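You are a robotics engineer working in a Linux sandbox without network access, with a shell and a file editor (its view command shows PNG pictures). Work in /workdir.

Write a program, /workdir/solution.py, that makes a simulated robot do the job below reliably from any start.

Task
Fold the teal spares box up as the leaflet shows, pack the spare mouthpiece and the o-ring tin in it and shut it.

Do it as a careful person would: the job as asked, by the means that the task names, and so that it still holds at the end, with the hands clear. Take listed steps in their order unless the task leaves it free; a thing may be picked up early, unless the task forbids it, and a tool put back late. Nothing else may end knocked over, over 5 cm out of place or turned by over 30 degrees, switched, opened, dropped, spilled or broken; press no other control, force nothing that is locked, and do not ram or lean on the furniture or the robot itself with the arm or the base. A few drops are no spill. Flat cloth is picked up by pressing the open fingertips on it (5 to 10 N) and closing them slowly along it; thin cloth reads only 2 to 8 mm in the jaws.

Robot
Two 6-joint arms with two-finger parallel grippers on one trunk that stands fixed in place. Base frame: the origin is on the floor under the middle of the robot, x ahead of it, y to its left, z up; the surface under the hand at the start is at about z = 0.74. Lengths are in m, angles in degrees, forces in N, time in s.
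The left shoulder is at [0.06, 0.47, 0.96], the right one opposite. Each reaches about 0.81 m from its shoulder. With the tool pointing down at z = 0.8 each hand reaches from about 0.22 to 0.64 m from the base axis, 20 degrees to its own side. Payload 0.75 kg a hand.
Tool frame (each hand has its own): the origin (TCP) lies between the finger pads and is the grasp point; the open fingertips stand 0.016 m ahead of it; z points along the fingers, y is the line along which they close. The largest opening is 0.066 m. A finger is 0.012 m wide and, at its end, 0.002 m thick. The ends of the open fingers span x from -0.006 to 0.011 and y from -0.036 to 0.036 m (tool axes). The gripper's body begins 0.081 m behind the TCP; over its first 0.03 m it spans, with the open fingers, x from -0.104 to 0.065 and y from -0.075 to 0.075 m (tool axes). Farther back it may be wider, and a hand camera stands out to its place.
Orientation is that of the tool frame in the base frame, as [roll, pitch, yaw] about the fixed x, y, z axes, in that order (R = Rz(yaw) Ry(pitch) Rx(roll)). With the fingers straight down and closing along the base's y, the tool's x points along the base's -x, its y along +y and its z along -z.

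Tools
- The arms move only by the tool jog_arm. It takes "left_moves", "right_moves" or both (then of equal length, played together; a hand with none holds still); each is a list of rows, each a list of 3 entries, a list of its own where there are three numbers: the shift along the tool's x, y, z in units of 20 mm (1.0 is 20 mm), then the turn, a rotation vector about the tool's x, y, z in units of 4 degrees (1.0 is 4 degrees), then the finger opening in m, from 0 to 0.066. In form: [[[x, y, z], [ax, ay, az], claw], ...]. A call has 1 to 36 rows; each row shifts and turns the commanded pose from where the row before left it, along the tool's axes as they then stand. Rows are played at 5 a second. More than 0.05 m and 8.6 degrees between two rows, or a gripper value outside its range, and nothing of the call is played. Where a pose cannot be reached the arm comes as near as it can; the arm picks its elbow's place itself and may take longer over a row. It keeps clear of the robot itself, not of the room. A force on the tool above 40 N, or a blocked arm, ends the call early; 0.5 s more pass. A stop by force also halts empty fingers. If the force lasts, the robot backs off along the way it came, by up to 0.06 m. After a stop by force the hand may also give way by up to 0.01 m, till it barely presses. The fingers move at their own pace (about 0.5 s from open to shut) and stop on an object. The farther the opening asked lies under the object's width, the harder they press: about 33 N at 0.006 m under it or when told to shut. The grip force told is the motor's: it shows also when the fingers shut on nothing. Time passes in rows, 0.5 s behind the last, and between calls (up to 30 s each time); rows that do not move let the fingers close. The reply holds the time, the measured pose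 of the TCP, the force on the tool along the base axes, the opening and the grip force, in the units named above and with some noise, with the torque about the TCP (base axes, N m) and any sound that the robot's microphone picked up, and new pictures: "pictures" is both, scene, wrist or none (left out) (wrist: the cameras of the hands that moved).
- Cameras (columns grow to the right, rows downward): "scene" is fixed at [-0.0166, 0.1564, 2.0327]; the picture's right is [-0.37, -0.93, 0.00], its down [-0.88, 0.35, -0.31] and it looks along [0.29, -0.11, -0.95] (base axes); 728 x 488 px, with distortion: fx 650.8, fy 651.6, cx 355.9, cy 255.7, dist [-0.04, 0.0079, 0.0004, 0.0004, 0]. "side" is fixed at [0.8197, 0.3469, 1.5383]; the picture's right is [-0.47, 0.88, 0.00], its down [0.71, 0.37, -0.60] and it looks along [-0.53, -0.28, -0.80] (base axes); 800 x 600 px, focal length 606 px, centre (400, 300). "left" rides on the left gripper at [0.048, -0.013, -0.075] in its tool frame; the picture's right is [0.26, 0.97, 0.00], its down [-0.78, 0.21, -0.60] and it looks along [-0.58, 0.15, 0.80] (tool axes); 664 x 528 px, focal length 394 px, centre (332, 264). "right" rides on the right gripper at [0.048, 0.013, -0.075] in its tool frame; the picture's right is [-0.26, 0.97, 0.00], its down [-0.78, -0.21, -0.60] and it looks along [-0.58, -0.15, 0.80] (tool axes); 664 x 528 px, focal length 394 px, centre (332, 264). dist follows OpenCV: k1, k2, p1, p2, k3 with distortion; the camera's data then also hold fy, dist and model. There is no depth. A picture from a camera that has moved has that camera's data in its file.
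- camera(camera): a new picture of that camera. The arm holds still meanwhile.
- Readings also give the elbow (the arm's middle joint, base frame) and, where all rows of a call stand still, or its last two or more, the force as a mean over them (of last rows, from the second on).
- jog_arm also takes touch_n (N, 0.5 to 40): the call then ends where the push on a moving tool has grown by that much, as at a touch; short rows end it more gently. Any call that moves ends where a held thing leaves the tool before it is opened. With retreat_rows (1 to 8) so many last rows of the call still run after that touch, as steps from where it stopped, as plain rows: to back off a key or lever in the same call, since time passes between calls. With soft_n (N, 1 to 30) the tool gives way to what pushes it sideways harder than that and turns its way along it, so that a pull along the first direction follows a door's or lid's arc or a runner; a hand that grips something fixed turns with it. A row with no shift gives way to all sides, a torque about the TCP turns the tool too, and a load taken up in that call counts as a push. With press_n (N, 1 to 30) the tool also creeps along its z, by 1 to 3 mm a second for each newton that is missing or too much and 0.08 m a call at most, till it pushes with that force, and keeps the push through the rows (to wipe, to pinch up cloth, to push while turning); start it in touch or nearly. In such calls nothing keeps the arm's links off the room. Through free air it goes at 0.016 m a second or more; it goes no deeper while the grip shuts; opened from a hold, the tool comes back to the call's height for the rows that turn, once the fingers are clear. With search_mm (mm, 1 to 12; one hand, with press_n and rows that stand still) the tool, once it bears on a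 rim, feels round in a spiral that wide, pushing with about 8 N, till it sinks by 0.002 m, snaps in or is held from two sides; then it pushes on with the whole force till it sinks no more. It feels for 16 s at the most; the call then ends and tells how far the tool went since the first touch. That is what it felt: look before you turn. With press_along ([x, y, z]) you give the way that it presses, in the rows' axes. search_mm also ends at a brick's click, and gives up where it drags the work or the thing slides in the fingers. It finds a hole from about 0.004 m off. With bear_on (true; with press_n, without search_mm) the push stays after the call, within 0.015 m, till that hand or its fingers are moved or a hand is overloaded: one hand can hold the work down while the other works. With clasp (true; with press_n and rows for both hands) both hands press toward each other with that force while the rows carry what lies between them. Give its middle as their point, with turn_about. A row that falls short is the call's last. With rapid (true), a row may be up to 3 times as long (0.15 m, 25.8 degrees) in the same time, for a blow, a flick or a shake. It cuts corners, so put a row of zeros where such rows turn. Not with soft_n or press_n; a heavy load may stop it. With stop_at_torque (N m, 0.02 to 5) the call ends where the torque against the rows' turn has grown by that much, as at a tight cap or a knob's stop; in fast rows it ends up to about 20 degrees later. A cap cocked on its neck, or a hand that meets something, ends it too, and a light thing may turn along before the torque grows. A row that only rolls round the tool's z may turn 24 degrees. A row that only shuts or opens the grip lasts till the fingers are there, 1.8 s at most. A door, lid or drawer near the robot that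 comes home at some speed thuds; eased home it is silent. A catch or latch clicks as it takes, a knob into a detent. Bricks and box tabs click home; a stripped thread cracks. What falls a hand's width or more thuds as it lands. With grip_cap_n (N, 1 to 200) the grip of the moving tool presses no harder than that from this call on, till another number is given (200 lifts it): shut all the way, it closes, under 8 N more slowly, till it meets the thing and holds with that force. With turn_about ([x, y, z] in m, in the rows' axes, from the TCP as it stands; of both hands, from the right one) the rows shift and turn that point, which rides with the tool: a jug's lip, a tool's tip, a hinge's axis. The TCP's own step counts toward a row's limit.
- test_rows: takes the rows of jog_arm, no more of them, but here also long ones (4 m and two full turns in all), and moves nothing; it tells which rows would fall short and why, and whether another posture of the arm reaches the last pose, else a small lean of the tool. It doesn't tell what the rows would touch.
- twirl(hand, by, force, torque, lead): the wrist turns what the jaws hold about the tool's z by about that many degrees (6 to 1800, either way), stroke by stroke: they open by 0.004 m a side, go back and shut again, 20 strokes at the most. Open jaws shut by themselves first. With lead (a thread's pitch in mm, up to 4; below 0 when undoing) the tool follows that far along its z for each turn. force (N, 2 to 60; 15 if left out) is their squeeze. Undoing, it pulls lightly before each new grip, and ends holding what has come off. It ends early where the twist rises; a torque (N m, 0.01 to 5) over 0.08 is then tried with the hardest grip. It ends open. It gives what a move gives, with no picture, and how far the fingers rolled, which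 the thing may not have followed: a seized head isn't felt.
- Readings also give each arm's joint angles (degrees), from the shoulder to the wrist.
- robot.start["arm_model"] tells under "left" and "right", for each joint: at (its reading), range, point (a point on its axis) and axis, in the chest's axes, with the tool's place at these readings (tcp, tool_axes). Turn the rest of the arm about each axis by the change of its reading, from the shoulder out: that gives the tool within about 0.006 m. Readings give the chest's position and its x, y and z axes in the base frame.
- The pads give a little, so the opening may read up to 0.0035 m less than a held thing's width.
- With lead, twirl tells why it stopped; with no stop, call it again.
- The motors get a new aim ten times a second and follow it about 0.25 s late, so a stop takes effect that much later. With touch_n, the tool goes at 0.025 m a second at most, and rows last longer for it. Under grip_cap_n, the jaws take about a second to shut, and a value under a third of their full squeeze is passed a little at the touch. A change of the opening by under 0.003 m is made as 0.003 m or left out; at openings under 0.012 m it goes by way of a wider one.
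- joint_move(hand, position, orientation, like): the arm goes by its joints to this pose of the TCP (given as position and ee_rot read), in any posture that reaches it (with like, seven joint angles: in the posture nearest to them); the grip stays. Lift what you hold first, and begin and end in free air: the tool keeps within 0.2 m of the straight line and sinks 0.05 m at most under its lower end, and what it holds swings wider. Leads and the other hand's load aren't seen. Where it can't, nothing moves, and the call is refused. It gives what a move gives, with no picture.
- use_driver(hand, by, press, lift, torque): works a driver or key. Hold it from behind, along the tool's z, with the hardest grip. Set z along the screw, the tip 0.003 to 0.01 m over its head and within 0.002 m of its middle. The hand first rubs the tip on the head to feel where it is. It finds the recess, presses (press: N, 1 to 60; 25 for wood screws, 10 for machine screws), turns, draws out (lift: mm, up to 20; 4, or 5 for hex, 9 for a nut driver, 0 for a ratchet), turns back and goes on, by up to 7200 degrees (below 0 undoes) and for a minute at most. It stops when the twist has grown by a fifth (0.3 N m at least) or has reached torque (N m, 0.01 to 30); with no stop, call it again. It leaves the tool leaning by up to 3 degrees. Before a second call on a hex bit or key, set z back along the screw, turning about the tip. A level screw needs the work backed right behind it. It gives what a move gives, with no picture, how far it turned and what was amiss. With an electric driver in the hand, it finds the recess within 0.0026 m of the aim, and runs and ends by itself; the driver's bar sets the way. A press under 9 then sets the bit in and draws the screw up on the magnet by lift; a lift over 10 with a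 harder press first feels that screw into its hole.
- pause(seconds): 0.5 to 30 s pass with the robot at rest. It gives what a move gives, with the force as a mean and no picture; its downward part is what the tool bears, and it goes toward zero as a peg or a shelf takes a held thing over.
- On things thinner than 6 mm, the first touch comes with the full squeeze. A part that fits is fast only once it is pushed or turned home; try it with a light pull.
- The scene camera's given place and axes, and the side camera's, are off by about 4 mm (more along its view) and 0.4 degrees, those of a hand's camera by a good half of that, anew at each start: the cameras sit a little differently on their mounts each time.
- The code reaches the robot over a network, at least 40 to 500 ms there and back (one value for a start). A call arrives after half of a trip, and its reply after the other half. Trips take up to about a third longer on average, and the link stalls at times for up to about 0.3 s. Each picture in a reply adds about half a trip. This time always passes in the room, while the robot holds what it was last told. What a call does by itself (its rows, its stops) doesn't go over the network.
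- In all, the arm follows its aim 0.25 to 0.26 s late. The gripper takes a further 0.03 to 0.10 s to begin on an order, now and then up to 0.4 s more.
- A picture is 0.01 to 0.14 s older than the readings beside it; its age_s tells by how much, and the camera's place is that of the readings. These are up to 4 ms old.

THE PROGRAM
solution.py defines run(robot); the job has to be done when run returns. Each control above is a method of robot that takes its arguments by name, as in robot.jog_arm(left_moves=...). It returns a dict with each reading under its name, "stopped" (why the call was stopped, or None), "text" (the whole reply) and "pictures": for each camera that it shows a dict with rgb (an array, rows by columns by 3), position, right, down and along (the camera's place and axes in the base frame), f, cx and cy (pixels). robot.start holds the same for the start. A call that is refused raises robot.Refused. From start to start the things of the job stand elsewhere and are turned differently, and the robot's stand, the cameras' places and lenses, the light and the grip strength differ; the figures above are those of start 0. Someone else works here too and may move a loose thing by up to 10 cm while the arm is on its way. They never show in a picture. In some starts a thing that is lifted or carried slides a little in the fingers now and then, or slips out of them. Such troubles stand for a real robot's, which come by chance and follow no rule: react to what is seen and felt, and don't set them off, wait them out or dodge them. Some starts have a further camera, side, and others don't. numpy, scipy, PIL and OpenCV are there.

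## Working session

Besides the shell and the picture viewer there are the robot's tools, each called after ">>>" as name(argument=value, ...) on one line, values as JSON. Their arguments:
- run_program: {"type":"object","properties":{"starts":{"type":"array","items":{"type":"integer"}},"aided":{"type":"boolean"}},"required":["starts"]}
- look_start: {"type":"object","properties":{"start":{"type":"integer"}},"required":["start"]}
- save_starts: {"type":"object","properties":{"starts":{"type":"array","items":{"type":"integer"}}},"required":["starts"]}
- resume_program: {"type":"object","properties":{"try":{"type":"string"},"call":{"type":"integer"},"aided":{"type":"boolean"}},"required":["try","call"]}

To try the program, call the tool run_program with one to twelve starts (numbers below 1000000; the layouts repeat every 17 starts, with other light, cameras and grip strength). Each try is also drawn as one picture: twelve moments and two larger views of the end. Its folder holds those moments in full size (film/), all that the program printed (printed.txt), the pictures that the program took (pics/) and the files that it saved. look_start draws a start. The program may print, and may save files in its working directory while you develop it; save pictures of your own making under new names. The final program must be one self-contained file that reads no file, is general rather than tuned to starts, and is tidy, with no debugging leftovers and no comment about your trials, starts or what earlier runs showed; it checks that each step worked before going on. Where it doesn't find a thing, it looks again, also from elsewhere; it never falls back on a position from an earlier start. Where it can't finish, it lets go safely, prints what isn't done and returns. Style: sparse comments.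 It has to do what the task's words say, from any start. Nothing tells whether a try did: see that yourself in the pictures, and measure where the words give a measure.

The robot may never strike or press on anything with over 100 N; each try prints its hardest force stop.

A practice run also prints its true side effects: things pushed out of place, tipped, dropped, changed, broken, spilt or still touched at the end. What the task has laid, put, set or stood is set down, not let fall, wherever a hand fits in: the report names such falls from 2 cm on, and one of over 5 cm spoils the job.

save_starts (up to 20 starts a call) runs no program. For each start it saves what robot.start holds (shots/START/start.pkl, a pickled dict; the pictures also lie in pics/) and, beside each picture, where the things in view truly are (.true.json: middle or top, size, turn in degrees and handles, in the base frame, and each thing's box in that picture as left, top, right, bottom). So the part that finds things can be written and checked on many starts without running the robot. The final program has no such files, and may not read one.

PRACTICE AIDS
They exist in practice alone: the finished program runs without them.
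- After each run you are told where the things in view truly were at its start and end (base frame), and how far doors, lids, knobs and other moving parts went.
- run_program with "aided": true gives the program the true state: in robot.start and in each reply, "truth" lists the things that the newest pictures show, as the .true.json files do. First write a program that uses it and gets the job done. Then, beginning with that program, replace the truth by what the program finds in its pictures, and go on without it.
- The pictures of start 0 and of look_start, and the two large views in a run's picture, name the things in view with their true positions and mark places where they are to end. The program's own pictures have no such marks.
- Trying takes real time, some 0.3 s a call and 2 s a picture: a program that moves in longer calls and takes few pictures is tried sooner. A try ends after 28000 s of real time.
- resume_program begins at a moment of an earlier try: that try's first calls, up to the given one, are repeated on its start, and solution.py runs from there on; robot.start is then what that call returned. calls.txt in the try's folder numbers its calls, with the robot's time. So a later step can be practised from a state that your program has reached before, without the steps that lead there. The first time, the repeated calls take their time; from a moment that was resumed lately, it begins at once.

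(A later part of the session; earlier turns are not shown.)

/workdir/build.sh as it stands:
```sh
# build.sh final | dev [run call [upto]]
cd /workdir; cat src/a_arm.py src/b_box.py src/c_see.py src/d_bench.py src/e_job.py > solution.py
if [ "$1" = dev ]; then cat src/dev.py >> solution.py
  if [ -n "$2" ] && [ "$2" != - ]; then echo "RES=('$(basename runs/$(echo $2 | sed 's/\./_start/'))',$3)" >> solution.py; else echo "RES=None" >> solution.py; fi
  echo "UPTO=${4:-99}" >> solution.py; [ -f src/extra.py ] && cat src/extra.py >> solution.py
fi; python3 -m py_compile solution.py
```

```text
truly, at the end (base frame, m): teal spares box middle [0.352, -0.012, 0.741], turned -1.0 degrees; spare mouthpiece middle [0.327, -0.011, 0.751], turned 88.0 degrees; teal spares box inside top [0.352, -0.011, 0.742], turned -1.0 degrees; o-ring tin middle [0.388, -0.009, 0.75], turned -102.0 degrees; teal spares box wall top middle [0.351, -0.07, 0.795], turned to 89.2 degrees (shut 90.0, open 0.0); teal spares box front wall middle [0.351, -0.072, 0.768], turned to 89.5 degrees (shut 90.0, open 0.0); teal spares box lid flap middle [0.351, -0.063, 0.771], turned to 87.3 degrees (shut 90.0, open 0.0); teal spares box inner wall middle [0.351, -0.067, 0.768], turned to 90.0 degrees (shut 90.0, open 0.0); teal spares box right front ear middle [0.403, -0.07, 0.768], turned to 89.6 degrees (shut 90.0, open 0.0); teal spares box left front ear middle [0.3, -0.068, 0.768], turned to 89.6 degrees (shut 90.0, open 0.0); teal spares box lid middle [0.352, -0.006, 0.795], turned to 92.5 degrees (shut 90.0, open 0.0); teal spares box right lid wing middle [0.43, -0.011, 0.775], turned to 90.0 degrees (shut 90.0, open 0.0); teal spares box left lid wing middle [0.275, -0.008, 0.775], turned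 to 89.9 degrees (shut 90.0, open 0.0); teal spares box right side middle [0.433, -0.013, 0.768], turned to 89.9 degrees (shut 90.0, open 0.0); teal spares box left side middle [0.271, -0.01, 0.768], turned to 89.9 degrees (shut 90.0, open 0.0); teal spares box back wall middle [0.354, 0.049, 0.768], turned to 87.8 degrees (shut 90.0, open 0.0)
truly, parts that move: teal spares box right lid wing turns from 90 (shut) to 0 (open) degrees: 0 at the start, 0 to 151.9 on the way, 90 at the end; teal spares box right back ear turns from 90 (shut) to 0 (open) degrees: 0 at the start, -26 to 150.4 on the way, 89.5 at the end; teal spares box left front ear turns from 90 (shut) to 0 (open) degrees: -0 at the start, -27.7 to 149.8 on the way, 89.6 at the end; teal spares box left side turns from 90 (shut) to 0 (open) degrees: -0 at the start, -0 to 149.1 on the way, 89.9 at the end; teal spares box front wall turns from 90 (shut) to 0 (open) degrees: -0 at the start, -3.3 to 90.5 on the way, 89.5 at the end; teal spares box wall top turns from 90 (shut) to 0 (open) degrees: -0 at the start, -0.7 to 101.7 on the way, 89.2 at the end; teal spares box lid turns from 90 (shut) to 0 (open) degrees: -0 at the start, -0.3 to 92.8 on the way, 92.5 at the end; teal spares box back wall turns from 90 (shut) to 0 (open) degrees: -0 at the start, -3.9 to 90.5 on the way, 87.8 at the end
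The box is folded, packed and shut.
retries: ['fold a side wall x2', 'latch the front wall x2', 'raise the back wall x2'] calls 497 pics 127 real 2947s cpu 105s 15:32:57

start 91: the program ran to its end; ended at 1111 s after 559 calls; force stops 0; side effects: none; picture: runs/084_start91/film.png
truly, at the start (base frame, m): teal spares box middle [0.371, -0.112, 0.741], turned 0.0 degrees; spare mouthpiece middle [0.346, 0.234, 0.749], turned -3.0 degrees; teal spares box inside top [0.371, -0.111, 0.742], turned 0.0 degrees; o-ring tin middle [0.37, -0.315, 0.748], turned -90.0 degrees; teal spares box lid middle [0.372, 0.057, 0.741], turned to -0.0 degrees (shut 90.0, open 0.0); teal spares box lid flap middle [0.373, 0.136, 0.741], turned to -0.0 degrees (shut 90.0, open 0.0); teal spares box left lid wing middle [0.275, 0.061, 0.741], turned to 0.0 degrees (shut 90.0, open 0.0); teal spares box inner wall middle [0.37, -0.257, 0.741], turned to -0.0 degrees (shut 90.0, open 0.0); teal spares box wall top middle [0.37, -0.228, 0.741], turned to -0.0 degrees (shut 90.0, open 0.0); teal spares box back wall middle [0.372, -0.026, 0.741], turned to -0.0 degrees (shut 90.0, open 0.0); teal spares box right lid wing middle [0.47, 0.06, 0.741], turned to 0.0 degrees (shut 90.0, open 0.0); teal spares box front wall middle [0.371, -0.199, 0.741], turned to -0.0 degrees (shut 90.0, open 0.0); teal spares box left back ear middle [0.264, -0.026, 0.741], turned to 0.0 degrees (shut 90.0, open 0.0); teal spares box left front ear middle [0.263, -0.198, 0.741], turned to -0.0 degrees (shut 90.0, open 0.0); teal spares box right front ear middle [0.478, -0.2, 0.741], turned to -0.0 degrees (shut 90.0, open 0.0); teal spares box right back ear middle [0.48,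 -0.027, 0.741], turned to 0.0 degrees (shut 90.0, open 0.0)
truly, at the end (base frame, m): teal spares box middle [0.347, -0.009, 0.741], turned -1.0 degrees; teal spares box inside top [0.347, -0.008, 0.742], turned -1.0 degrees; o-ring tin middle [0.38, -0.005, 0.75], turned -91.0 degrees; teal spares box wall top middle [0.346, -0.066, 0.795], turned to 91.1 degrees (shut 90.0, open 0.0); teal spares box front wall middle [0.346, -0.069, 0.768], turned to 89.5 degrees (shut 90.0, open 0.0); teal spares box inner wall middle [0.346, -0.063, 0.768], turned to 88.2 degrees (shut 90.0, open 0.0); teal spares box lid flap middle [0.346, -0.06, 0.766], turned to 84.6 degrees (shut 90.0, open 0.0); teal spares box left front ear middle [0.294, -0.065, 0.768], turned to 89.6 degrees (shut 90.0, open 0.0); teal spares box right front ear middle [0.398, -0.067, 0.768], turned to 89.6 degrees (shut 90.0, open 0.0); teal spares box lid middle [0.347, -0.003, 0.792], turned to 95.2 degrees (shut 90.0, open 0.0); teal spares box left lid wing middle [0.27, -0.004, 0.772], turned to 90.0 degrees (shut 90.0, open 0.0); teal spares box right lid wing middle [0.425, -0.007, 0.772], turned to 89.4 degrees (shut 90.0, open 0.0); teal spares box left side middle [0.266, -0.007, 0.768], turned to 89.8 degrees (shut 90.0, open 0.0); teal spares box right side middle [0.428, -0.01, 0.768], turned to 89.8 degrees (shut 90.0, open 0.0); teal spares box back wall middle [0.348, 0.052, 0.768], turned to 87.9 degrees (shut 90.0, open 0.0); teal spares box left back ear middle [0.296, 0.05, 0.768], turned to 89.5 degrees (shut 90.0, open 0.0)
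truly, parts that move: teal spares box lid turns from 90 (shut) to 0 (open) degrees: -0 at the start, -0.3 to 95.2 on the way, 95.2 at the end; teal spares box lid flap turns from 90 (shut) to 0 (open) degrees: -0 at the start, -15.1 to 112.5 on the way, 84.6 at the end; teal spares box left lid wing turns from 90 (shut) to 0 (open) degrees: 0 at the start, 0 to 152.7 on the way, 90 at the end; teal spares box inner wall turns from 90 (shut) to 0 (open) degrees: -0 at the start, -0 to 106.3 on the way, 88.2 at the end; teal spares box wall top turns from 90 (shut) to 0 (open) degrees: -0 at the start, -0.8 to 101.4 on the way, 91.1 at the end; teal spares box back wall turns from 90 (shut) to 0 (open) degrees: -0 at the start, -7.6 to 90.5 on the way, 87.9 at the end; teal spares box right lid wing turns from 90 (shut) to 0 (open) degrees: 0 at the start, 0 to 151.7 on the way, 89.4 at the end; teal spares box front wall turns from 90 (shut) to 0 (open) degrees: -0 at the start, -2.7 to 90.4 on the way, 89.5 at the end
set the mouthpiece aside: the mouthpiece was missed
pack the mouthpiece: the mouthpiece slipped from the fingers
The box is folded, packed and shut.
retries: ['set the mouthpiece aside x2', 'fold a side wall x2', 'slide the blank into reach x3', 'latch the front wall x2', 'pack the mouthpiece x2'] calls 559 pics 145 real 2739s cpu 104s 15:34:53

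start 92: the program ran to its end; ended at 987 s after 502 calls; force stops 0; side effects: none; picture: runs/084_start92/film.png
truly, at the start (base frame, m): teal spares box middle [0.384, 0.059, 0.741], turned -34.0 degrees; spare mouthpiece middle [0.39, 0.362, 0.749], turned -5.0 degrees; teal spares box inside top [0.385, 0.06, 0.742], turned -34.0 degrees; o-ring tin middle [0.389, -0.169, 0.748], turned -80.0 degrees; teal spares box left lid wing middle [0.398, 0.257, 0.741], turned to 0.0 degrees (shut 90.0, open 0.0); teal spares box lid flap middle [0.521, 0.266, 0.741], turned to -0.0 degrees (shut 90.0, open 0.0); teal spares box lid middle [0.478, 0.2, 0.741], turned to -0.0 degrees (shut 90.0, open 0.0); teal spares box inner wall middle [0.304, -0.062, 0.741], turned to -0.0 degrees (shut 90.0, open 0.0); teal spares box wall top middle [0.32, -0.038, 0.741], turned to -0.0 degrees (shut 90.0, open 0.0); teal spares box front wall middle [0.336, -0.014, 0.741], turned to -0.0 degrees (shut 90.0, open 0.0); teal spares box left back ear middle [0.342, 0.19, 0.741], turned to 0.0 degrees (shut 90.0, open 0.0); teal spares box left front ear middle [0.246, 0.046, 0.741], turned to -0.0 degrees (shut 90.0, open 0.0); teal spares box right front ear middle [0.426, -0.073, 0.741], turned to -0.0 degrees (shut 90.0, open 0.0); teal spares box back wall middle [0.432, 0.131, 0.741], turned to -0.0 degrees (shut 90.0, open 0.0); teal spares box left side middle [0.294, 0.118, 0.741], turned to -0.0 degrees (shut 90.0, open 0.0); teal spares box right lid wing middle [0.561, 0.149, 0.741], turned to 0.0 degrees (shut 90.0, open 0.0)
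truly, at the end (base frame, m): teal spares box middle [0.35, -0.006, 0.741], turned -1.0 degrees; spare mouthpiece middle [0.322, -0.003, 0.751], turned 90.0 degrees; teal spares box inside top [0.35, -0.005, 0.742], turned -1.0 degrees; o-ring tin middle [0.388, -0.004, 0.75], turned -80.0 degrees; teal spares box wall top middle [0.349, -0.063, 0.795], turned to 89.8 degrees (shut 90.0, open 0.0); teal spares box front wall middle [0.349, -0.066, 0.768], turned to 89.5 degrees (shut 90.0, open 0.0); teal spares box lid flap middle [0.349, -0.057, 0.771], turned to 87.2 degrees (shut 90.0, open 0.0); teal spares box inner wall middle [0.349, -0.061, 0.768], turned to 89.5 degrees (shut 90.0, open 0.0); teal spares box right front ear middle [0.401, -0.064, 0.768], turned to 89.6 degrees (shut 90.0, open 0.0); teal spares box left front ear middle [0.298, -0.063, 0.768], turned to 89.6 degrees (shut 90.0, open 0.0); teal spares box lid middle [0.35, 0.0, 0.795], turned to 92.7 degrees (shut 90.0, open 0.0); teal spares box right lid wing middle [0.427, -0.004, 0.774], turned to 90.2 degrees (shut 90.0, open 0.0); teal spares box left lid wing middle [0.273, -0.002, 0.774], turned to 90.7 degrees (shut 90.0, open 0.0); teal spares box right side middle [0.431, -0.007, 0.768], turned to 89.8 degrees (shut 90.0, open 0.0); teal spares box left side middle [0.269, -0.005, 0.768], turned to 90.1 degrees (shut 90.0, open 0.0); teal spares box back wall middle [0.351, 0.055, 0.768], turned to 87.8 degrees (shut 90.0, open 0.0)
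truly, parts that move: teal spares box left lid wing turns from 90 (shut) to 0 (open) degrees: 0 at the start, 0 to 153.3 on the way, 90.7 at the end; teal spares box lid flap turns from 90 (shut) to 0 (open) degrees: -0 at the start, -13.3 to 136.3 on the way, 87.2 at the end; teal spares box lid turns from 90 (shut) to 0 (open) degrees: -0 at the start, -0.4 to 92.7 on the way, 92.7 at the end; teal spares box inner wall turns from 90 (shut) to 0 (open) degrees: -0 at the start, -0 to 107.9 on the way, 89.5 at the end; teal spares box wall top turns from 90 (shut) to 0 (open) degrees: -0 at the start, -0.8 to 101.4 on the way, 89.8 at the end; teal spares box front wall turns from 90 (shut) to 0 (open) degrees: -0 at the start, -2.7 to 90.5 on the way, 89.5 at the end; teal spares box left back ear turns from 90 (shut) to 0 (open) degrees: 0 at the start, -27.7 to 150.6 on the way, 89.5 at the end; teal spares box left front ear turns from 90 (shut) to 0 (open) degrees: -0 at the start, -27.7 to 149.3 on the way, 89.6 at the end
The box is folded, packed and shut.
retries: ['slide the blank into reach x2', 'slide the blank into reach x3', 'latch the front wall x2'] calls 502 pics 130 real 2538s cpu 97s 15:33:53

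start 93: the program ran to its end; ended at 993 s after 498 calls; force stops 0; side effects: none; picture: runs/084_start93/film.png
truly, at the start (base frame, m): teal spares box middle [0.478, -0.002, 0.741], turned -10.0 degrees; spare mouthpiece middle [0.455, 0.326, 0.749], turned 5.0 degrees; teal spares box inside top [0.478, 0.0, 0.742], turned -10.0 degrees; o-ring tin middle [0.46, -0.217, 0.748], turned -93.0 degrees; teal spares box left front ear middle [0.357, -0.068, 0.741], turned to -0.0 degrees (shut 90.0, open 0.0); teal spares box wall top middle [0.458, -0.116, 0.741], turned to -0.0 degrees (shut 90.0, open 0.0); teal spares box inner wall middle [0.453, -0.145, 0.741], turned to -0.0 degrees (shut 90.0, open 0.0); teal spares box left side middle [0.371, 0.017, 0.741], turned to -0.0 degrees (shut 90.0, open 0.0); teal spares box front wall middle [0.463, -0.087, 0.741], turned to -0.0 degrees (shut 90.0, open 0.0); teal spares box left back ear middle [0.387, 0.102, 0.741], turned to 0.0 degrees (shut 90.0, open 0.0); teal spares box right front ear middle [0.569, -0.105, 0.741], turned to -0.0 degrees (shut 90.0, open 0.0); teal spares box left lid wing middle [0.412, 0.185, 0.741], turned to 0.0 degrees (shut 90.0, open 0.0); teal spares box back wall middle [0.493, 0.084, 0.741], turned to -0.0 degrees (shut 90.0, open 0.0); teal spares box right side middle [0.584, -0.02, 0.741], turned to -0.0 degrees (shut 90.0, open 0.0); teal spares box lid middle [0.507, 0.166, 0.741], turned to -0.0 degrees (shut 90.0, open 0.0); teal spares box lid flap middle [0.521, 0.243, 0.741], turned to -0.0 degrees (shut 90.0, open 0.0)
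truly, at the end (base frame, m): teal spares box middle [0.354, -0.005, 0.741], turned 0.0 degrees; spare mouthpiece middle [0.327, 0.0, 0.751], turned 91.0 degrees; teal spares box inside top [0.354, -0.004, 0.742], turned 0.0 degrees; o-ring tin middle [0.394, -0.002, 0.75], turned -100.0 degrees; teal spares box wall top middle [0.354, -0.063, 0.795], turned to 91.6 degrees (shut 90.0, open 0.0); teal spares box front wall middle [0.353, -0.065, 0.768], turned to 89.5 degrees (shut 90.0, open 0.0); teal spares box inner wall middle [0.354, -0.06, 0.768], turned to 87.7 degrees (shut 90.0, open 0.0); teal spares box lid flap middle [0.354, -0.056, 0.771], turned to 86.9 degrees (shut 90.0, open 0.0); teal spares box right front ear middle [0.405, -0.063, 0.768], turned to 89.6 degrees (shut 90.0, open 0.0); teal spares box left front ear middle [0.302, -0.062, 0.768], turned to 89.6 degrees (shut 90.0, open 0.0); teal spares box lid middle [0.354, 0.001, 0.794], turned to 92.9 degrees (shut 90.0, open 0.0); teal spares box right lid wing middle [0.432, -0.003, 0.774], turned to 89.4 degrees (shut 90.0, open 0.0); teal spares box left lid wing middle [0.276, -0.002, 0.774], turned to 89.4 degrees (shut 90.0, open 0.0); teal spares box right side middle [0.435, -0.006, 0.768], turned to 89.5 degrees (shut 90.0, open 0.0); teal spares box left side middle [0.273, -0.005, 0.768], turned to 89.5 degrees (shut 90.0, open 0.0); teal spares box back wall middle [0.354, 0.056, 0.768], turned to 87.8 degrees (shut 90.0, open 0.0)
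truly, parts that move: teal spares box left front ear turns from 90 (shut) to 0 (open) degrees: -0 at the start, -27.7 to 149.4 on the way, 89.6 at the end; teal spares box wall top turns from 90 (shut) to 0 (open) degrees: -0 at the start, -0.8 to 101.6 on the way, 91.6 at the end; teal spares box inner wall turns from 90 (shut) to 0 (open) degrees: -0 at the start, -0 to 105 on the way, 87.7 at the end; teal spares box left side turns from 90 (shut) to 0 (open) degrees: -0 at the start, -0 to 149.7 on the way, 89.5 at the end; teal spares box front wall turns from 90 (shut) to 0 (open) degrees: -0 at the start, -2 to 90.5 on the way, 89.5 at the end; teal spares box left back ear turns from 90 (shut) to 0 (open) degrees: 0 at the start, -27.7 to 149.8 on the way, 89.5 at the end; teal spares box right front ear turns from 90 (shut) to 0 (open) degrees: -0 at the start, -20.8 to 149.9 on the way, 89.6 at the end; teal spares box left lid wing turns from 90 (shut) to 0 (open) degrees: 0 at the start, 0 to 152 on the way, 89.4 at the end
The box is folded, packed and shut.
retries: ['slide the blank into reach x2', 'latch the front wall x2', 'raise the back wall x2'] calls 498 pics 127 real 2543s cpu 106s 15:34:56

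start 94: the program ran to its end; ended at 1011 s after 487 calls; force stops 0; side effects: none; picture: runs/084_start94/film.png
truly, at the start (base frame, m): teal spares box middle [0.304, 0.042, 0.741], turned 7.0 degrees; spare mouthpiece middle [0.32, 0.355, 0.749], turned 0.0 degrees; teal spares box inside top [0.304, 0.043, 0.742], turned 7.0 degrees; o-ring tin middle [0.341, -0.187, 0.748], turned -64.0 degrees; teal spares box wall top middle [0.318, -0.073, 0.741], turned to -0.0 degrees (shut 90.0, open 0.0); teal spares box inner wall middle [0.322, -0.102, 0.741], turned to -0.0 degrees (shut 90.0, open 0.0); teal spares box front wall middle [0.315, -0.044, 0.741], turned to -0.0 degrees (shut 90.0, open 0.0); teal spares box right front ear middle [0.421, -0.031, 0.741], turned to -0.0 degrees (shut 90.0, open 0.0); teal spares box left front ear middle [0.208, -0.057, 0.741], turned to -0.0 degrees (shut 90.0, open 0.0); teal spares box right side middle [0.411, 0.055, 0.741], turned to -0.0 degrees (shut 90.0, open 0.0); teal spares box left side middle [0.197, 0.029, 0.741], turned to -0.0 degrees (shut 90.0, open 0.0); teal spares box back wall middle [0.294, 0.128, 0.741], turned to -0.0 degrees (shut 90.0, open 0.0); teal spares box right lid wing middle [0.38, 0.225, 0.741], turned to 0.0 degrees (shut 90.0, open 0.0); teal spares box right back ear middle [0.401, 0.14, 0.741], turned to 0.0 degrees (shut 90.0, open 0.0); teal spares box lid flap middle [0.274, 0.289, 0.741], turned to -0.0 degrees (shut 90.0, open 0.0); spares box leaflet middle [0.622, 0.146, 0.873], turned -81.0 degrees
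truly, at the end (base frame, m): teal spares box middle [0.351, -0.006, 0.741], turned 0.0 degrees; spare mouthpiece middle [0.323, -0.002, 0.751], turned 90.0 degrees; teal spares box inside top [0.351, -0.004, 0.742], turned 0.0 degrees; o-ring tin middle [0.387, -0.006, 0.75], turned -64.0 degrees; teal spares box wall top middle [0.351, -0.063, 0.795], turned to 91.6 degrees (shut 90.0, open 0.0); teal spares box front wall middle [0.351, -0.066, 0.768], turned to 89.5 degrees (shut 90.0, open 0.0); teal spares box lid flap middle [0.351, -0.057, 0.772], turned to 87.4 degrees (shut 90.0, open 0.0); teal spares box inner wall middle [0.351, -0.06, 0.768], turned to 87.6 degrees (shut 90.0, open 0.0); teal spares box right front ear middle [0.402, -0.063, 0.768], turned to 89.6 degrees (shut 90.0, open 0.0); teal spares box left front ear middle [0.299, -0.063, 0.768], turned to 89.6 degrees (shut 90.0, open 0.0); teal spares box lid middle [0.351, 0.0, 0.795], turned to 92.5 degrees (shut 90.0, open 0.0); teal spares box right lid wing middle [0.428, -0.003, 0.775], turned to 89.5 degrees (shut 90.0, open 0.0); teal spares box left lid wing middle [0.273, -0.003, 0.775], turned to 90.3 degrees (shut 90.0, open 0.0); teal spares box right side middle [0.432, -0.006, 0.768], turned to 90.0 degrees (shut 90.0, open 0.0); teal spares box left side middle [0.27, -0.006, 0.768], turned to 89.8 degrees (shut 90.0, open 0.0); teal spares box back wall middle [0.35, 0.055, 0.768], turned to 87.8 degrees (shut 90.0, open 0.0)
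truly, parts that move: teal spares box wall top turns from 90 (shut) to 0 (open) degrees: -0 at the start, -0.7 to 99.4 on the way, 91.6 at the end; teal spares box inner wall turns from 90 (shut) to 0 (open) degrees: -0 at the start, -0 to 105.1 on the way, 87.6 at the end; teal spares box front wall turns from 90 (shut) to 0 (open) degrees: -0 at the start, -2 to 90.5 on the way, 89.5 at the end; teal spares box right front ear turns from 90 (shut) to 0 (open) degrees: -0 at the start, -28.7 to 149 on the way, 89.6 at the end; teal spares box left front ear turns from 90 (shut) to 0 (open) degrees: -0 at the start, -27.7 to 149.8 on the way, 89.6 at the end; teal spares box right side turns from 90 (shut) to 0 (open) degrees: -0 at the start, -0 to 150.5 on the way, 90 at the end; teal spares box left side turns from 90 (shut) to 0 (open) degrees: -0 at the start, -0 to 149.8 on the way, 89.8 at the end; teal spares box back wall turns from 90 (shut) to 0 (open) degrees: -0 at the start, -6.1 to 90.5 on the way, 87.8 at the end
The box is folded, packed and shut.
retries: ['fold a side wall x2', 'fold a side wall x2', 'latch the front wall x2'] calls 487 pics 126 real 2566s cpu 90s 15:34:57
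```

```bash
cd /workdir && cp old/solution_081.py solution.py; cat tmp/reg2.txt; for r in runs/084*; do echo $r; cat $r/printed.txt | cut -c1-220; done
```

```text
080.60 23 159 n9 B+-1 | 176 n11 B+-1 | 277 n4 WT+11 | 289 n4 WT+10 | 374 n17 W++31 | 384 n3 W++30 | 433 n3 W++30 | 456 n4 W++31
080.61 26 159 n9 S-+1 | 172 n9 LID-1 | 185 n9 LID-2 | 198 n9 IW+1 | 215 n11 IW+2 | 233 n11 IW+2 | 250 n11 B++2 | 268 n11 IW+1 | 497 n12 FL+10
080.62 27 173 n9 LID-1 | 186 n9 W+-1 | 203 n11 BW+1
080.63 25 159 n9 B+-1 | 176 n11 B+-1 | 279 n4 WT+10 | 291 n4 WT+9 | 407 n11 FL+2 | 478 n12 FL+9
080.64 25 159 n9 B--1 | 172 n9 B--1 | 185 n9 IW+1 | 304 n4 WT+11 | 411 n9 LID+2 | 435 n11 LID+2 | 460 n11 LID+2 | 482 n4 FL+10
080.65 28 179 n9 B--1 | 477 n11 W-+2 | 502 n11 S++1 | 524 n12 FL+10
080.66 27 159 n9 B--1 | 175 n9 W+-1 | 188 n9 B--1 | 201 n9 W+-1 | 218 n11 B--1 | 253 n11 B++2 | 322 n4 WT+12 | 334 n4 WT+11 | 538 n4 FL-19
080.67 25 158 n10 S++1 | 186 n9 W+-1 | 203 n11 B--1 | 306 n12 WT+12 | 484 n4 FL+10
080.68 25 192 n9 W+-1 | 209 n11 B+-1 | 312 n4 WT+11 | 490 n4 FL-18
080.69 23 160 n9 IW+1 | 177 n11 IW+2 | 195 n11 IW+2 | 280 n4 IW-45 | 292 n4 IW-48 | 458 n4 FL+11
080.70 26 187 n9 W--1 | 200 n9 W--1 | 217 n11 W--1 | 252 n11 B++2 | 321 n4 WT+12 | 333 n4 WT+9 | 452 n11 W-+2 | 499 n12 FL+12
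080.71 25 166 n9 S++1 | 179 n9 IW+1 | 196 n11 IW+1 | 301 n4 WT+13 | 504 n4 FL-19
runs/084_start75
The box is folded, packed and shut.
retries: ['slide the blank into reach x2', 'slide the blank into reach x3', 'latch the front wall x2'] calls 500 pics 130 real 2673s cpu 99s 15:32:56
runs/084_start84
The box is folded, packed and shut.
retries: ['slide the blank into reach x2', 'latch the front wall x2'] calls 475 pics 122 real 2537s cpu 69s 15:33:49
runs/084_start85
The box is folded, packed and shut.
retries: ['slide the blank into reach x2', 'slide the blank into reach x2', 'latch the front wall x2'] calls 511 pics 133 real 2728s cpu 96s 15:32:55
runs/084_start86
The box is folded, packed and shut.
retries: ['latch the front wall x2'] calls 484 pics 123 real 2543s cpu 98s 15:33:49
runs/084_start87
The box is folded, packed and shut.
retries: ['latch the front wall x2'] calls 463 pics 118 real 2462s cpu 77s 15:35:02
runs/084_start88
The box is folded, packed and shut.
retries: ['fold a side wall x2', 'slide the blank into reach x2', 'latch the front wall x2', 'raise the back wall x2'] calls 528 pics 136 real 2939s cpu 142s 15:32:56
runs/084_start89
The box is folded, packed and shut.
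retries: ['slide the blank into reach x3', 'latch the front wall x2'] calls 488 pics 126 real 2526s cpu 97s 15:33:49
runs/084_start90
The box is folded, packed and shut.
retries: ['fold a side wall x2', 'latch the front wall x2', 'raise the back wall x2'] calls 497 pics 127 real 2947s cpu 105s 15:32:57
runs/084_start91
set the mouthpiece aside: the mouthpiece was missed
pack the mouthpiece: the mouthpiece slipped from the fingers
The box is folded, packed and shut.
retries: ['set the mouthpiece aside x2', 'fold a side wall x2', 'slide the blank into reach x3', 'latch the front wall x2', 'pack the mouthpiece x2'] calls 559 pics 145 real 2739s cpu 104s 15:34:53
runs/084_start92
The box is folded, packed and shut.
retries: ['slide the blank into reach x2', 'slide the blank into reach x3', 'latch the front wall x2'] calls 502 pics 130 real 2538s cpu 97s 15:33:53
runs/084_start93
The box is folded, packed and shut.
retries: ['slide the blank into reach x2', 'latch the front wall x2', 'raise the back wall x2'] calls 498 pics 127 real 2543s cpu 106s 15:34:56
runs/084_start94
The box is folded, packed and shut.
retries: ['fold a side wall x2', 'fold a side wall x2', 'latch the front wall x2'] calls 487 pics 126 real 2566s cpu 90s 15:34:57
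```

```bash
cd /workdir && sed -n '/STEP 5/,$p' runs/084_start91/log.txt | cut -c1-180; echo; grep -E '^#(35[0-9]|36[0-9]|37[0-9]|38[0-9]|39[0-9]|4[0-5][0-9]) |MARK fold a wing' runs/080_start60/log.txt | cut -c1-170; echo; sed -n '/lift the front/,/STEP 4/p' runs/080_start69/log.txt | cut -c1-170
```

```text
MARK STEP 5 453
#457 put_in lr [348 -10 -1.2] e(1.2 -0.2 -0.3) BW30(-4) LID22(+6) W-91(+2) n2 478/51
#460 spot mouthpiece left [387.  327.2 102. ] e[ 3.  -0.8  1. ] 
#462 spot mouthpiece left [387.2 327.3 102. ] e[ 3.2 -0.7  1. ] 
   #466 TEXT heard: thud
   #466 STOP stopped in row 13 (left hand): the held thing left the tool; the commanded pose is now the
#467 FAILED pack the mouthpiece the mouthpiece slipped from the fingers
   #476 JOINT_MOVE left [-0.2  0.2  0.   0.1  0.2  0.2 -0.3]
   #477 JOINT_MOVE right [-0.1  0.4  0.  -0.1  0.5  0.5 -0.8]
#480 > lrs [348 -10 -1.2] e(2.3 -1.9 -0.2) BW30(-4) LID22(+6) W-91(+2) n1 663/113
#484 put_in lr [348 -10 -1.2] e(2.0 -1.5 -0.2) BW30(-4) LID22(+7) W-91(+2) n3 475/103
#487 spot mouthpiece right None  MISSED [0.356, 0.472, 0.749]
#492 spot mouthpiece scene [359.4 466.5 -78. ] e[   3.4   -5.5 -180. ] 
#495 spot mouthpiece left [361.4 465.  -78. ] e[   5.4   -7.  -180. ] 
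#497 spot mouthpiece left [361.7 465.6 -78. ] e[   5.7   -6.4 -180. ] 
#510 spot mouthpiece left [319.5  -8.5  -2. ] e[   3.5   -3.5 -180. ] 
#512 > ls [348 -10 -1.2] e(1.6 -2.6 -0.0) BW30(-4) LID22(+7) W-91(+2) n3 193/40
MARK pack the mouthpiece 512
MARK STEP 6 513
#517 put_in lr [348 -10 -1.2] e(1.7 -1.2 -0.2) BW30(-5) LID22(+8) W-91(+2) n3 455/94
#520 spot tin right [ 369. -315.    0.] e[-1.  0.  0.] 
#522 spot tin right [ 369. -314.    0.] e[-1.  1.  0.] 
#535 spot tin right [381.9  -7.4   0. ] e[ 1.9 -0.4  0. ] 
#537 > rs [348 -10 -1.2] e(3.4 -1.9 0.1) BW30(-5) LID22(+9) W-93 n1 195/35
MARK pack the tin 537
MARK STEP 7 538
#543 shut lr [348 -10 -1.2] e(2.5 -2.0 -0.0) BW29(-4) LID22(+7) W-91(+2) n3 158/43
#559 > lrs [347 -9 -1.1] e(1.0 -2.1 -0.3) BW88 LID95(-6) FL85(+12)~8 W+89 W-90(+3) n4 699/109
MARK shut the lid 559
MARK STEP 8 559
retries: ['set the mouthpiece aside x2', 'fold a side wall x2', 'slide the blank into reach x3', 'latch the front wall x2', 'pack the mouthpiece x2'] calls 559 pics 145 real 2739s 

MARK fold a wing 344
#358 > ls [348 27 -0.6] e(-4.2 -0.1 -0.2) BW38(+2) LID31(-2) W-90(+3)~8 n3 321/21
MARK fold a wing 358
#363 pinch_flap l [348 25 -1.4] e(-4.2 -0.3 0.1) W-94~8 n1 148/4
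#374 > ls [347 24 -1.0] e(-4.2 -0.6 -0.4) BW28(+1) LID28(-1) FL60(+2) W+90(+31) W-96~8 n13 216/21
#384 > lrs [355 -9 -1.0] e(-4.9 -1.2 -0.2) BW26 W+90(+30) W-90(+1) n3 712/151
#388 put_in lr [355 -9 -1.0] e(-5.3 -0.9 -0.3) W+90(+31) n3 470/120
#391 spot mouthpiece left [316.7 356.4  90. ] e[-3.3  1.4  0. ] 
#393 spot mouthpiece left [317.  356.6  90. ] e[-3.   1.6  0. ] 
#406 spot mouthpiece left [317.4  -7.  178. ] e[-6.6 -1.  -1. ] 
#408 > ls [356 -10 -0.7] e(-5.2 -1.2 -0.4) FL61 W+121 n3 279/85
#413 put_in lr [356 -10 -0.8] e(-5.6 -0.0 -0.5) FL60(+2) W+90(+30) n3 421/158
#416 spot tin right [ 322. -279.    0.] e[-9.  1.  0.] 
#418 spot tin right [ 321. -279.    0.] e[-10.   1.   0.] 
#431 spot tin right [385.8  -7.8   0. ] e[-6.2  1.2  0. ] 
#433 > rs [356 -10 -0.8] e(-4.9 -0.9 -0.3) W+90(+30) n3 246/55
#440 shut lr [356 -10 -0.8] e(-4.2 -1.0 -0.2) W+90(+30) n6 390/135
#456 > lrs [353 -8 -1.0] e(-4.9 -1.4 -0.2) BW88 LID94(-4) FL86(+9)~8 W+89(+31) W-89(+2) n4 688/123

MARK lift the front wall 252
#256 roll s [345 -15 4.1] e(3.2 2.3 -0.1) WT13~5 IW8(+1)~5 n1 294/13
   #272 TEXT heard: click, click
#280 > lrs [343 -13 4.2] e(3.3 1.9 -0.1) FW90(-3) WT87(-12) IW92(-45)~7 S-91 F-90(-1) n4 804/50
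#284 press_home s [344 -13 4.2] e(3.2 2.1 -0.1) FW90(-3) WT87(-12) IW92(-45)~7 F+90(-2) n1 271/9
#292 > lrs [344 -13 4.3] e(3.0 1.9 -0.1) FW90(-3) WT89(-13) IW90(-48)~6 n4 832/51
MARK latch the front wall 292
MARK STEP 4 292
```

View /workdir/runs/084_start91/film.png

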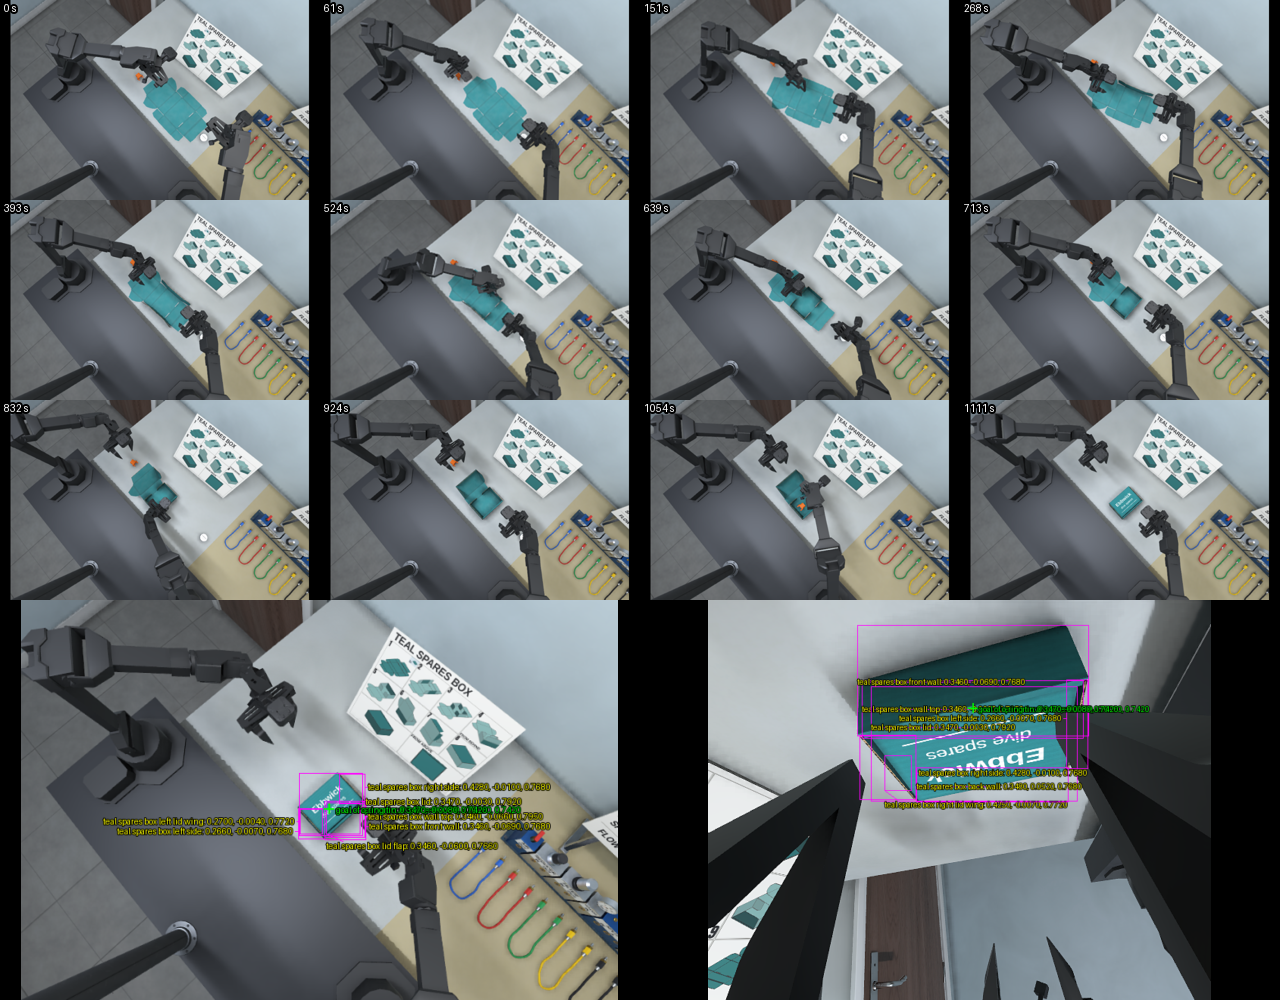

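```bash
cd /workdir; sh build.sh final && cp solution.py old/solution_085.py && rm -rf old/src_085 && cp -r src old/src_085 && diff solution.py old/solution_081.py; grep -n -i -E 'truth|open\(|pickle|import ' solution.py; awk 'length>120' solution.py | wc -l
```

```text
723c723
<                 for other in [{**angles, hinge: angle} for angle in range(-10, 120, 18)]:
---
>                 for other in [{**angles, hinge: best.x[2 + i] + change} for change in (-36, -18, 18, 36)]:
1134,1136c1134
<             # Lifted a little, the ear clears the edge of the flat wall beside it.
<             self.go(rows=3, **{hand: grip(angle, w=41)})
<             self.go(**{hand: [grip(a, w=np.interp(a, [20, 45], [41, 37])) for a in np.linspace(angle, top, 15)]})
---
>             self.go(**{hand: [grip(a) for a in np.linspace(angle, top, 15)]})
1466,1468c1464,1466
<             # The second round takes up an ear that later pictures show to be open after all.
<             for s, end in 2 * [(1, -1), (-1, -1), (1, 1), (-1, 1)]:
<                 self.fold_ear(s, end)
---
>             for end in (-1, 1):
>                 for s in (1, -1):
>                     self.fold_ear(s, end)
2:import re
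3:from collections import namedtuple
4:from functools import partial
6:import cv2
7:import numpy as np
8:from scipy.ndimage import map_coordinates
9:from scipy.optimize import least_squares
10:from scipy.spatial.transform import Rotation
0
```

>>> run_program(starts=[95,96,97,98,99,100,101,102,103,104,105,109])

```text
start 95: the program ran to its end; ended at 1022 s after 499 calls; force stops 0; side effects: none; picture: runs/085_start95/film.png
truly, at the start (base frame, m): teal spares box middle [0.425, -0.092, 0.741], turned -12.0 degrees; spare mouthpiece middle [0.459, 0.229, 0.749], turned -25.0 degrees; teal spares box inside top [0.425, -0.091, 0.742], turned -12.0 degrees; o-ring tin middle [0.491, -0.318, 0.748], turned -66.0 degrees; teal spares box left lid wing middle [0.367, 0.098, 0.741], turned to 0.0 degrees (shut 90.0, open 0.0); teal spares box left back ear middle [0.338, 0.015, 0.741], turned to 0.0 degrees (shut 90.0, open 0.0); teal spares box left front ear middle [0.301, -0.153, 0.741], turned to -0.0 degrees (shut 90.0, open 0.0); teal spares box lid middle [0.461, 0.074, 0.741], turned to -0.0 degrees (shut 90.0, open 0.0); teal spares box lid flap middle [0.478, 0.151, 0.741], turned to -0.0 degrees (shut 90.0, open 0.0); teal spares box wall top middle [0.4, -0.205, 0.741], turned to -0.0 degrees (shut 90.0, open 0.0); teal spares box front wall middle [0.407, -0.177, 0.741], turned to -0.0 degrees (shut 90.0, open 0.0); teal spares box back wall middle [0.443, -0.007, 0.741], turned to -0.0 degrees (shut 90.0, open 0.0); teal spares box inner wall middle [0.394, -0.234, 0.741], turned to -0.0 degrees (shut 90.0, open 0.0); teal spares box left side middle [0.319, -0.069, 0.741], turned to -0.0 degrees (shut 90.0, open 0.0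); teal spares box right lid wing middle [0.557, 0.056, 0.741], turned to 0.0 degrees (shut 90.0, open 0.0); teal spares box right front ear middle [0.512, -0.199, 0.741], turned to -0.0 degrees (shut 90.0, open 0.0)
truly, at the end (base frame, m): teal spares box middle [0.348, -0.004, 0.741], turned -1.0 degrees; spare mouthpiece middle [0.316, -0.001, 0.751], turned 90.0 degrees; teal spares box inside top [0.348, -0.003, 0.742], turned -1.0 degrees; o-ring tin middle [0.382, -0.002, 0.75], turned -68.0 degrees; teal spares box wall top middle [0.347, -0.062, 0.795], turned to 91.0 degrees (shut 90.0, open 0.0); teal spares box front wall middle [0.347, -0.064, 0.768], turned to 89.5 degrees (shut 90.0, open 0.0); teal spares box lid flap middle [0.347, -0.056, 0.772], turned to 87.5 degrees (shut 90.0, open 0.0); teal spares box inner wall middle [0.347, -0.059, 0.768], turned to 88.3 degrees (shut 90.0, open 0.0); teal spares box right front ear middle [0.399, -0.063, 0.768], turned to 89.6 degrees (shut 90.0, open 0.0); teal spares box left front ear middle [0.295, -0.061, 0.768], turned to 89.6 degrees (shut 90.0, open 0.0); teal spares box lid middle [0.348, 0.001, 0.795], turned to 92.4 degrees (shut 90.0, open 0.0); teal spares box right lid wing middle [0.426, -0.003, 0.775], turned to 89.9 degrees (shut 90.0, open 0.0); teal spares box right side middle [0.429, -0.006, 0.768], turned to 89.7 degrees (shut 90.0, open 0.0); teal spares box left lid wing middle [0.27, -0.001, 0.775], turned to 89.8 degrees (shut 90.0, open 0.0); teal spares box left side middle [0.267, -0.003, 0.768], turned to 89.8 degrees (shut 90.0, open 0.0); teal spares box back wall middle [0.349, 0.056, 0.768], turned to 87.8 degrees (shut 90.0, open 0.0)
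truly, parts that move: teal spares box left lid wing turns from 90 (shut) to 0 (open) degrees: 0 at the start, 0 to 151.5 on the way, 89.8 at the end; teal spares box left back ear turns from 90 (shut) to 0 (open) degrees: 0 at the start, -26.6 to 150.1 on the way, 89.5 at the end; teal spares box left front ear turns from 90 (shut) to 0 (open) degrees: -0 at the start, -26.7 to 150.3 on the way, 89.6 at the end; teal spares box lid turns from 90 (shut) to 0 (open) degrees: -0 at the start, -0.4 to 92.9 on the way, 92.4 at the end; teal spares box lid flap turns from 90 (shut) to 0 (open) degrees: -0 at the start, -12.2 to 132.1 on the way, 87.5 at the end; teal spares box wall top turns from 90 (shut) to 0 (open) degrees: -0 at the start, -0.7 to 101.8 on the way, 91 at the end; teal spares box front wall turns from 90 (shut) to 0 (open) degrees: -0 at the start, -3.1 to 90.5 on the way, 89.5 at the end; teal spares box back wall turns from 90 (shut) to 0 (open) degrees: -0 at the start, -5.8 to 90.5 on the way, 87.8 at the end
The box is folded, packed and shut.

start 96: the program ran to its end; ended at 997 s after 473 calls; force stops 0; side effects: none; picture: runs/085_start96/film.png
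truly, at the start (base frame, m): teal spares box middle [0.389, -0.123, 0.741], turned -1.0 degrees; spare mouthpiece middle [0.337, 0.202, 0.749], turned -10.0 degrees; teal spares box inside top [0.389, -0.122, 0.742], turned -1.0 degrees; o-ring tin middle [0.366, -0.351, 0.748], turned -72.0 degrees; teal spares box lid middle [0.391, 0.047, 0.741], turned to -0.0 degrees (shut 90.0, open 0.0); teal spares box inner wall middle [0.387, -0.268, 0.741], turned to -0.0 degrees (shut 90.0, open 0.0); teal spares box left lid wing middle [0.293, 0.051, 0.741], turned to 0.0 degrees (shut 90.0, open 0.0); teal spares box back wall middle [0.39, -0.036, 0.741], turned to -0.0 degrees (shut 90.0, open 0.0); teal spares box wall top middle [0.388, -0.239, 0.741], turned to -0.0 degrees (shut 90.0, open 0.0); teal spares box lid flap middle [0.392, 0.126, 0.741], turned to -0.0 degrees (shut 90.0, open 0.0); teal spares box left back ear middle [0.282, -0.036, 0.741], turned to 0.0 degrees (shut 90.0, open 0.0); teal spares box front wall middle [0.388, -0.21, 0.741], turned to -0.0 degrees (shut 90.0, open 0.0); teal spares box right lid wing middle [0.488, 0.049, 0.741], turned to 0.0 degrees (shut 90.0, open 0.0); teal spares box right front ear middle [0.496, -0.211, 0.741], turned to -0.0 degrees (shut 90.0, open 0.0); blue hose middle [0.502, -0.505, 0.744]; teal spares box right back ear middle [0.498, -0.038, 0.741], turned to 0.0 degrees (shut 90.0, open 0.0)
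truly, at the end (base frame, m): teal spares box middle [0.35, -0.007, 0.741], turned -1.0 degrees; spare mouthpiece middle [0.327, -0.002, 0.751], turned 91.0 degrees; teal spares box inside top [0.35, -0.005, 0.742], turned -1.0 degrees; o-ring tin middle [0.386, -0.005, 0.75], turned -74.0 degrees; teal spares box wall top middle [0.349, -0.064, 0.795], turned to 90.2 degrees (shut 90.0, open 0.0); teal spares box front wall middle [0.349, -0.067, 0.768], turned to 89.5 degrees (shut 90.0, open 0.0); teal spares box inner wall middle [0.349, -0.061, 0.768], turned to 89.1 degrees (shut 90.0, open 0.0); teal spares box lid flap middle [0.349, -0.058, 0.771], turned to 87.0 degrees (shut 90.0, open 0.0); teal spares box right front ear middle [0.401, -0.065, 0.768], turned to 89.6 degrees (shut 90.0, open 0.0); teal spares box left front ear middle [0.298, -0.063, 0.768], turned to 89.6 degrees (shut 90.0, open 0.0); teal spares box lid middle [0.35, -0.001, 0.794], turned to 92.9 degrees (shut 90.0, open 0.0); teal spares box right lid wing middle [0.428, -0.005, 0.774], turned to 89.9 degrees (shut 90.0, open 0.0); teal spares box right side middle [0.431, -0.008, 0.768], turned to 89.5 degrees (shut 90.0, open 0.0); teal spares box left lid wing middle [0.273, -0.003, 0.774], turned to 90.4 degrees (shut 90.0, open 0.0); teal spares box left side middle [0.269, -0.006, 0.768], turned to 89.9 degrees (shut 90.0, open 0.0); teal spares box back wall middle [0.351, 0.054, 0.768], turned to 87.8 degrees (shut 90.0, open 0.0)
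truly, parts that move: teal spares box lid turns from 90 (shut) to 0 (open) degrees: -0 at the start, -0.3 to 93.3 on the way, 92.9 at the end; teal spares box inner wall turns from 90 (shut) to 0 (open) degrees: -0 at the start, -0 to 106 on the way, 89.1 at the end; teal spares box left lid wing turns from 90 (shut) to 0 (open) degrees: 0 at the start, 0 to 152.4 on the way, 90.4 at the end; teal spares box back wall turns from 90 (shut) to 0 (open) degrees: -0 at the start, -4.3 to 90.5 on the way, 87.8 at the end; teal spares box wall top turns from 90 (shut) to 0 (open) degrees: -0 at the start, -0.8 to 101.8 on the way, 90.2 at the end; teal spares box lid flap turns from 90 (shut) to 0 (open) degrees: -0 at the start, -15.9 to 123.2 on the way, 87 at the end; teal spares box left back ear turns from 90 (shut) to 0 (open) degrees: 0 at the start, -27.7 to 150.1 on the way, 89.5 at the end; teal spares box front wall turns from 90 (shut) to 0 (open) degrees: -0 at the start, -2.2 to 90.4 on the way, 89.5 at the end
The box is folded, packed and shut.

start 97: the program ran to its end; ended at 1004 s after 485 calls; force stops 0; side effects: none; picture: runs/085_start97/film.png
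truly, at the start (base frame, m): teal spares box middle [0.297, -0.043, 0.741], turned 15.0 degrees; spare mouthpiece middle [0.33, 0.246, 0.749], turned 24.0 degrees; teal spares box inside top [0.297, -0.042, 0.742], turned 15.0 degrees; o-ring tin middle [0.354, -0.313, 0.748], turned -114.0 degrees; teal spares box right back ear middle [0.38, 0.067, 0.741], turned to 0.0 degrees (shut 90.0, open 0.0); teal spares box inner wall middle [0.334, -0.183, 0.741], turned to -0.0 degrees (shut 90.0, open 0.0); teal spares box right lid wing middle [0.348, 0.149, 0.741], turned to 0.0 degrees (shut 90.0, open 0.0); teal spares box wall top middle [0.327, -0.155, 0.741], turned to -0.0 degrees (shut 90.0, open 0.0); teal spares box back wall middle [0.276, 0.041, 0.741], turned to -0.0 degrees (shut 90.0, open 0.0); teal spares box front wall middle [0.319, -0.127, 0.741], turned to -0.0 degrees (shut 90.0, open 0.0); teal spares box lid middle [0.255, 0.121, 0.741], turned to -0.0 degrees (shut 90.0, open 0.0); teal spares box right side middle [0.402, -0.016, 0.741], turned to -0.0 degrees (shut 90.0, open 0.0); teal spares box right front ear middle [0.423, -0.1, 0.741], turned to -0.0 degrees (shut 90.0, open 0.0); teal spares box left front ear middle [0.215, -0.154, 0.741], turned to -0.0 degrees (shut 90.0, open 0.0); teal spares box lid flap middle [0.235, 0.198, 0.741], turned to -0.0 degrees (shut 90.0, open 0.0); teal spares box left back ear middle [0.172, 0.013, 0.741], turned to 0.0 degrees (shut 90.0, open 0.0)
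truly, at the end (base frame, m): teal spares box middle [0.356, -0.012, 0.741], turned -2.0 degrees; spare mouthpiece middle [0.328, -0.01, 0.751], turned 89.0 degrees; teal spares box inside top [0.356, -0.011, 0.742], turned -2.0 degrees; o-ring tin middle [0.39, -0.012, 0.75], turned -116.0 degrees; teal spares box wall top middle [0.354, -0.07, 0.795], turned to 91.4 degrees (shut 90.0, open 0.0); teal spares box front wall middle [0.354, -0.072, 0.768], turned to 89.5 degrees (shut 90.0, open 0.0); teal spares box lid flap middle [0.354, -0.063, 0.772], turned to 87.6 degrees (shut 90.0, open 0.0); teal spares box inner wall middle [0.354, -0.067, 0.768], turned to 87.9 degrees (shut 90.0, open 0.0); teal spares box right front ear middle [0.406, -0.071, 0.768], turned to 89.6 degrees (shut 90.0, open 0.0); teal spares box left front ear middle [0.302, -0.068, 0.768], turned to 89.6 degrees (shut 90.0, open 0.0); teal spares box lid middle [0.356, -0.006, 0.795], turned to 92.2 degrees (shut 90.0, open 0.0); teal spares box right lid wing middle [0.433, -0.012, 0.775], turned to 89.8 degrees (shut 90.0, open 0.0); teal spares box left lid wing middle [0.278, -0.007, 0.775], turned to 89.9 degrees (shut 90.0, open 0.0); teal spares box right side middle [0.437, -0.014, 0.768], turned to 89.5 degrees (shut 90.0, open 0.0); teal spares box left side middle [0.274, -0.01, 0.768], turned to 89.5 degrees (shut 90.0, open 0.0); teal spares box back wall middle [0.357, 0.049, 0.768], turned to 87.8 degrees (shut 90.0, open 0.0)
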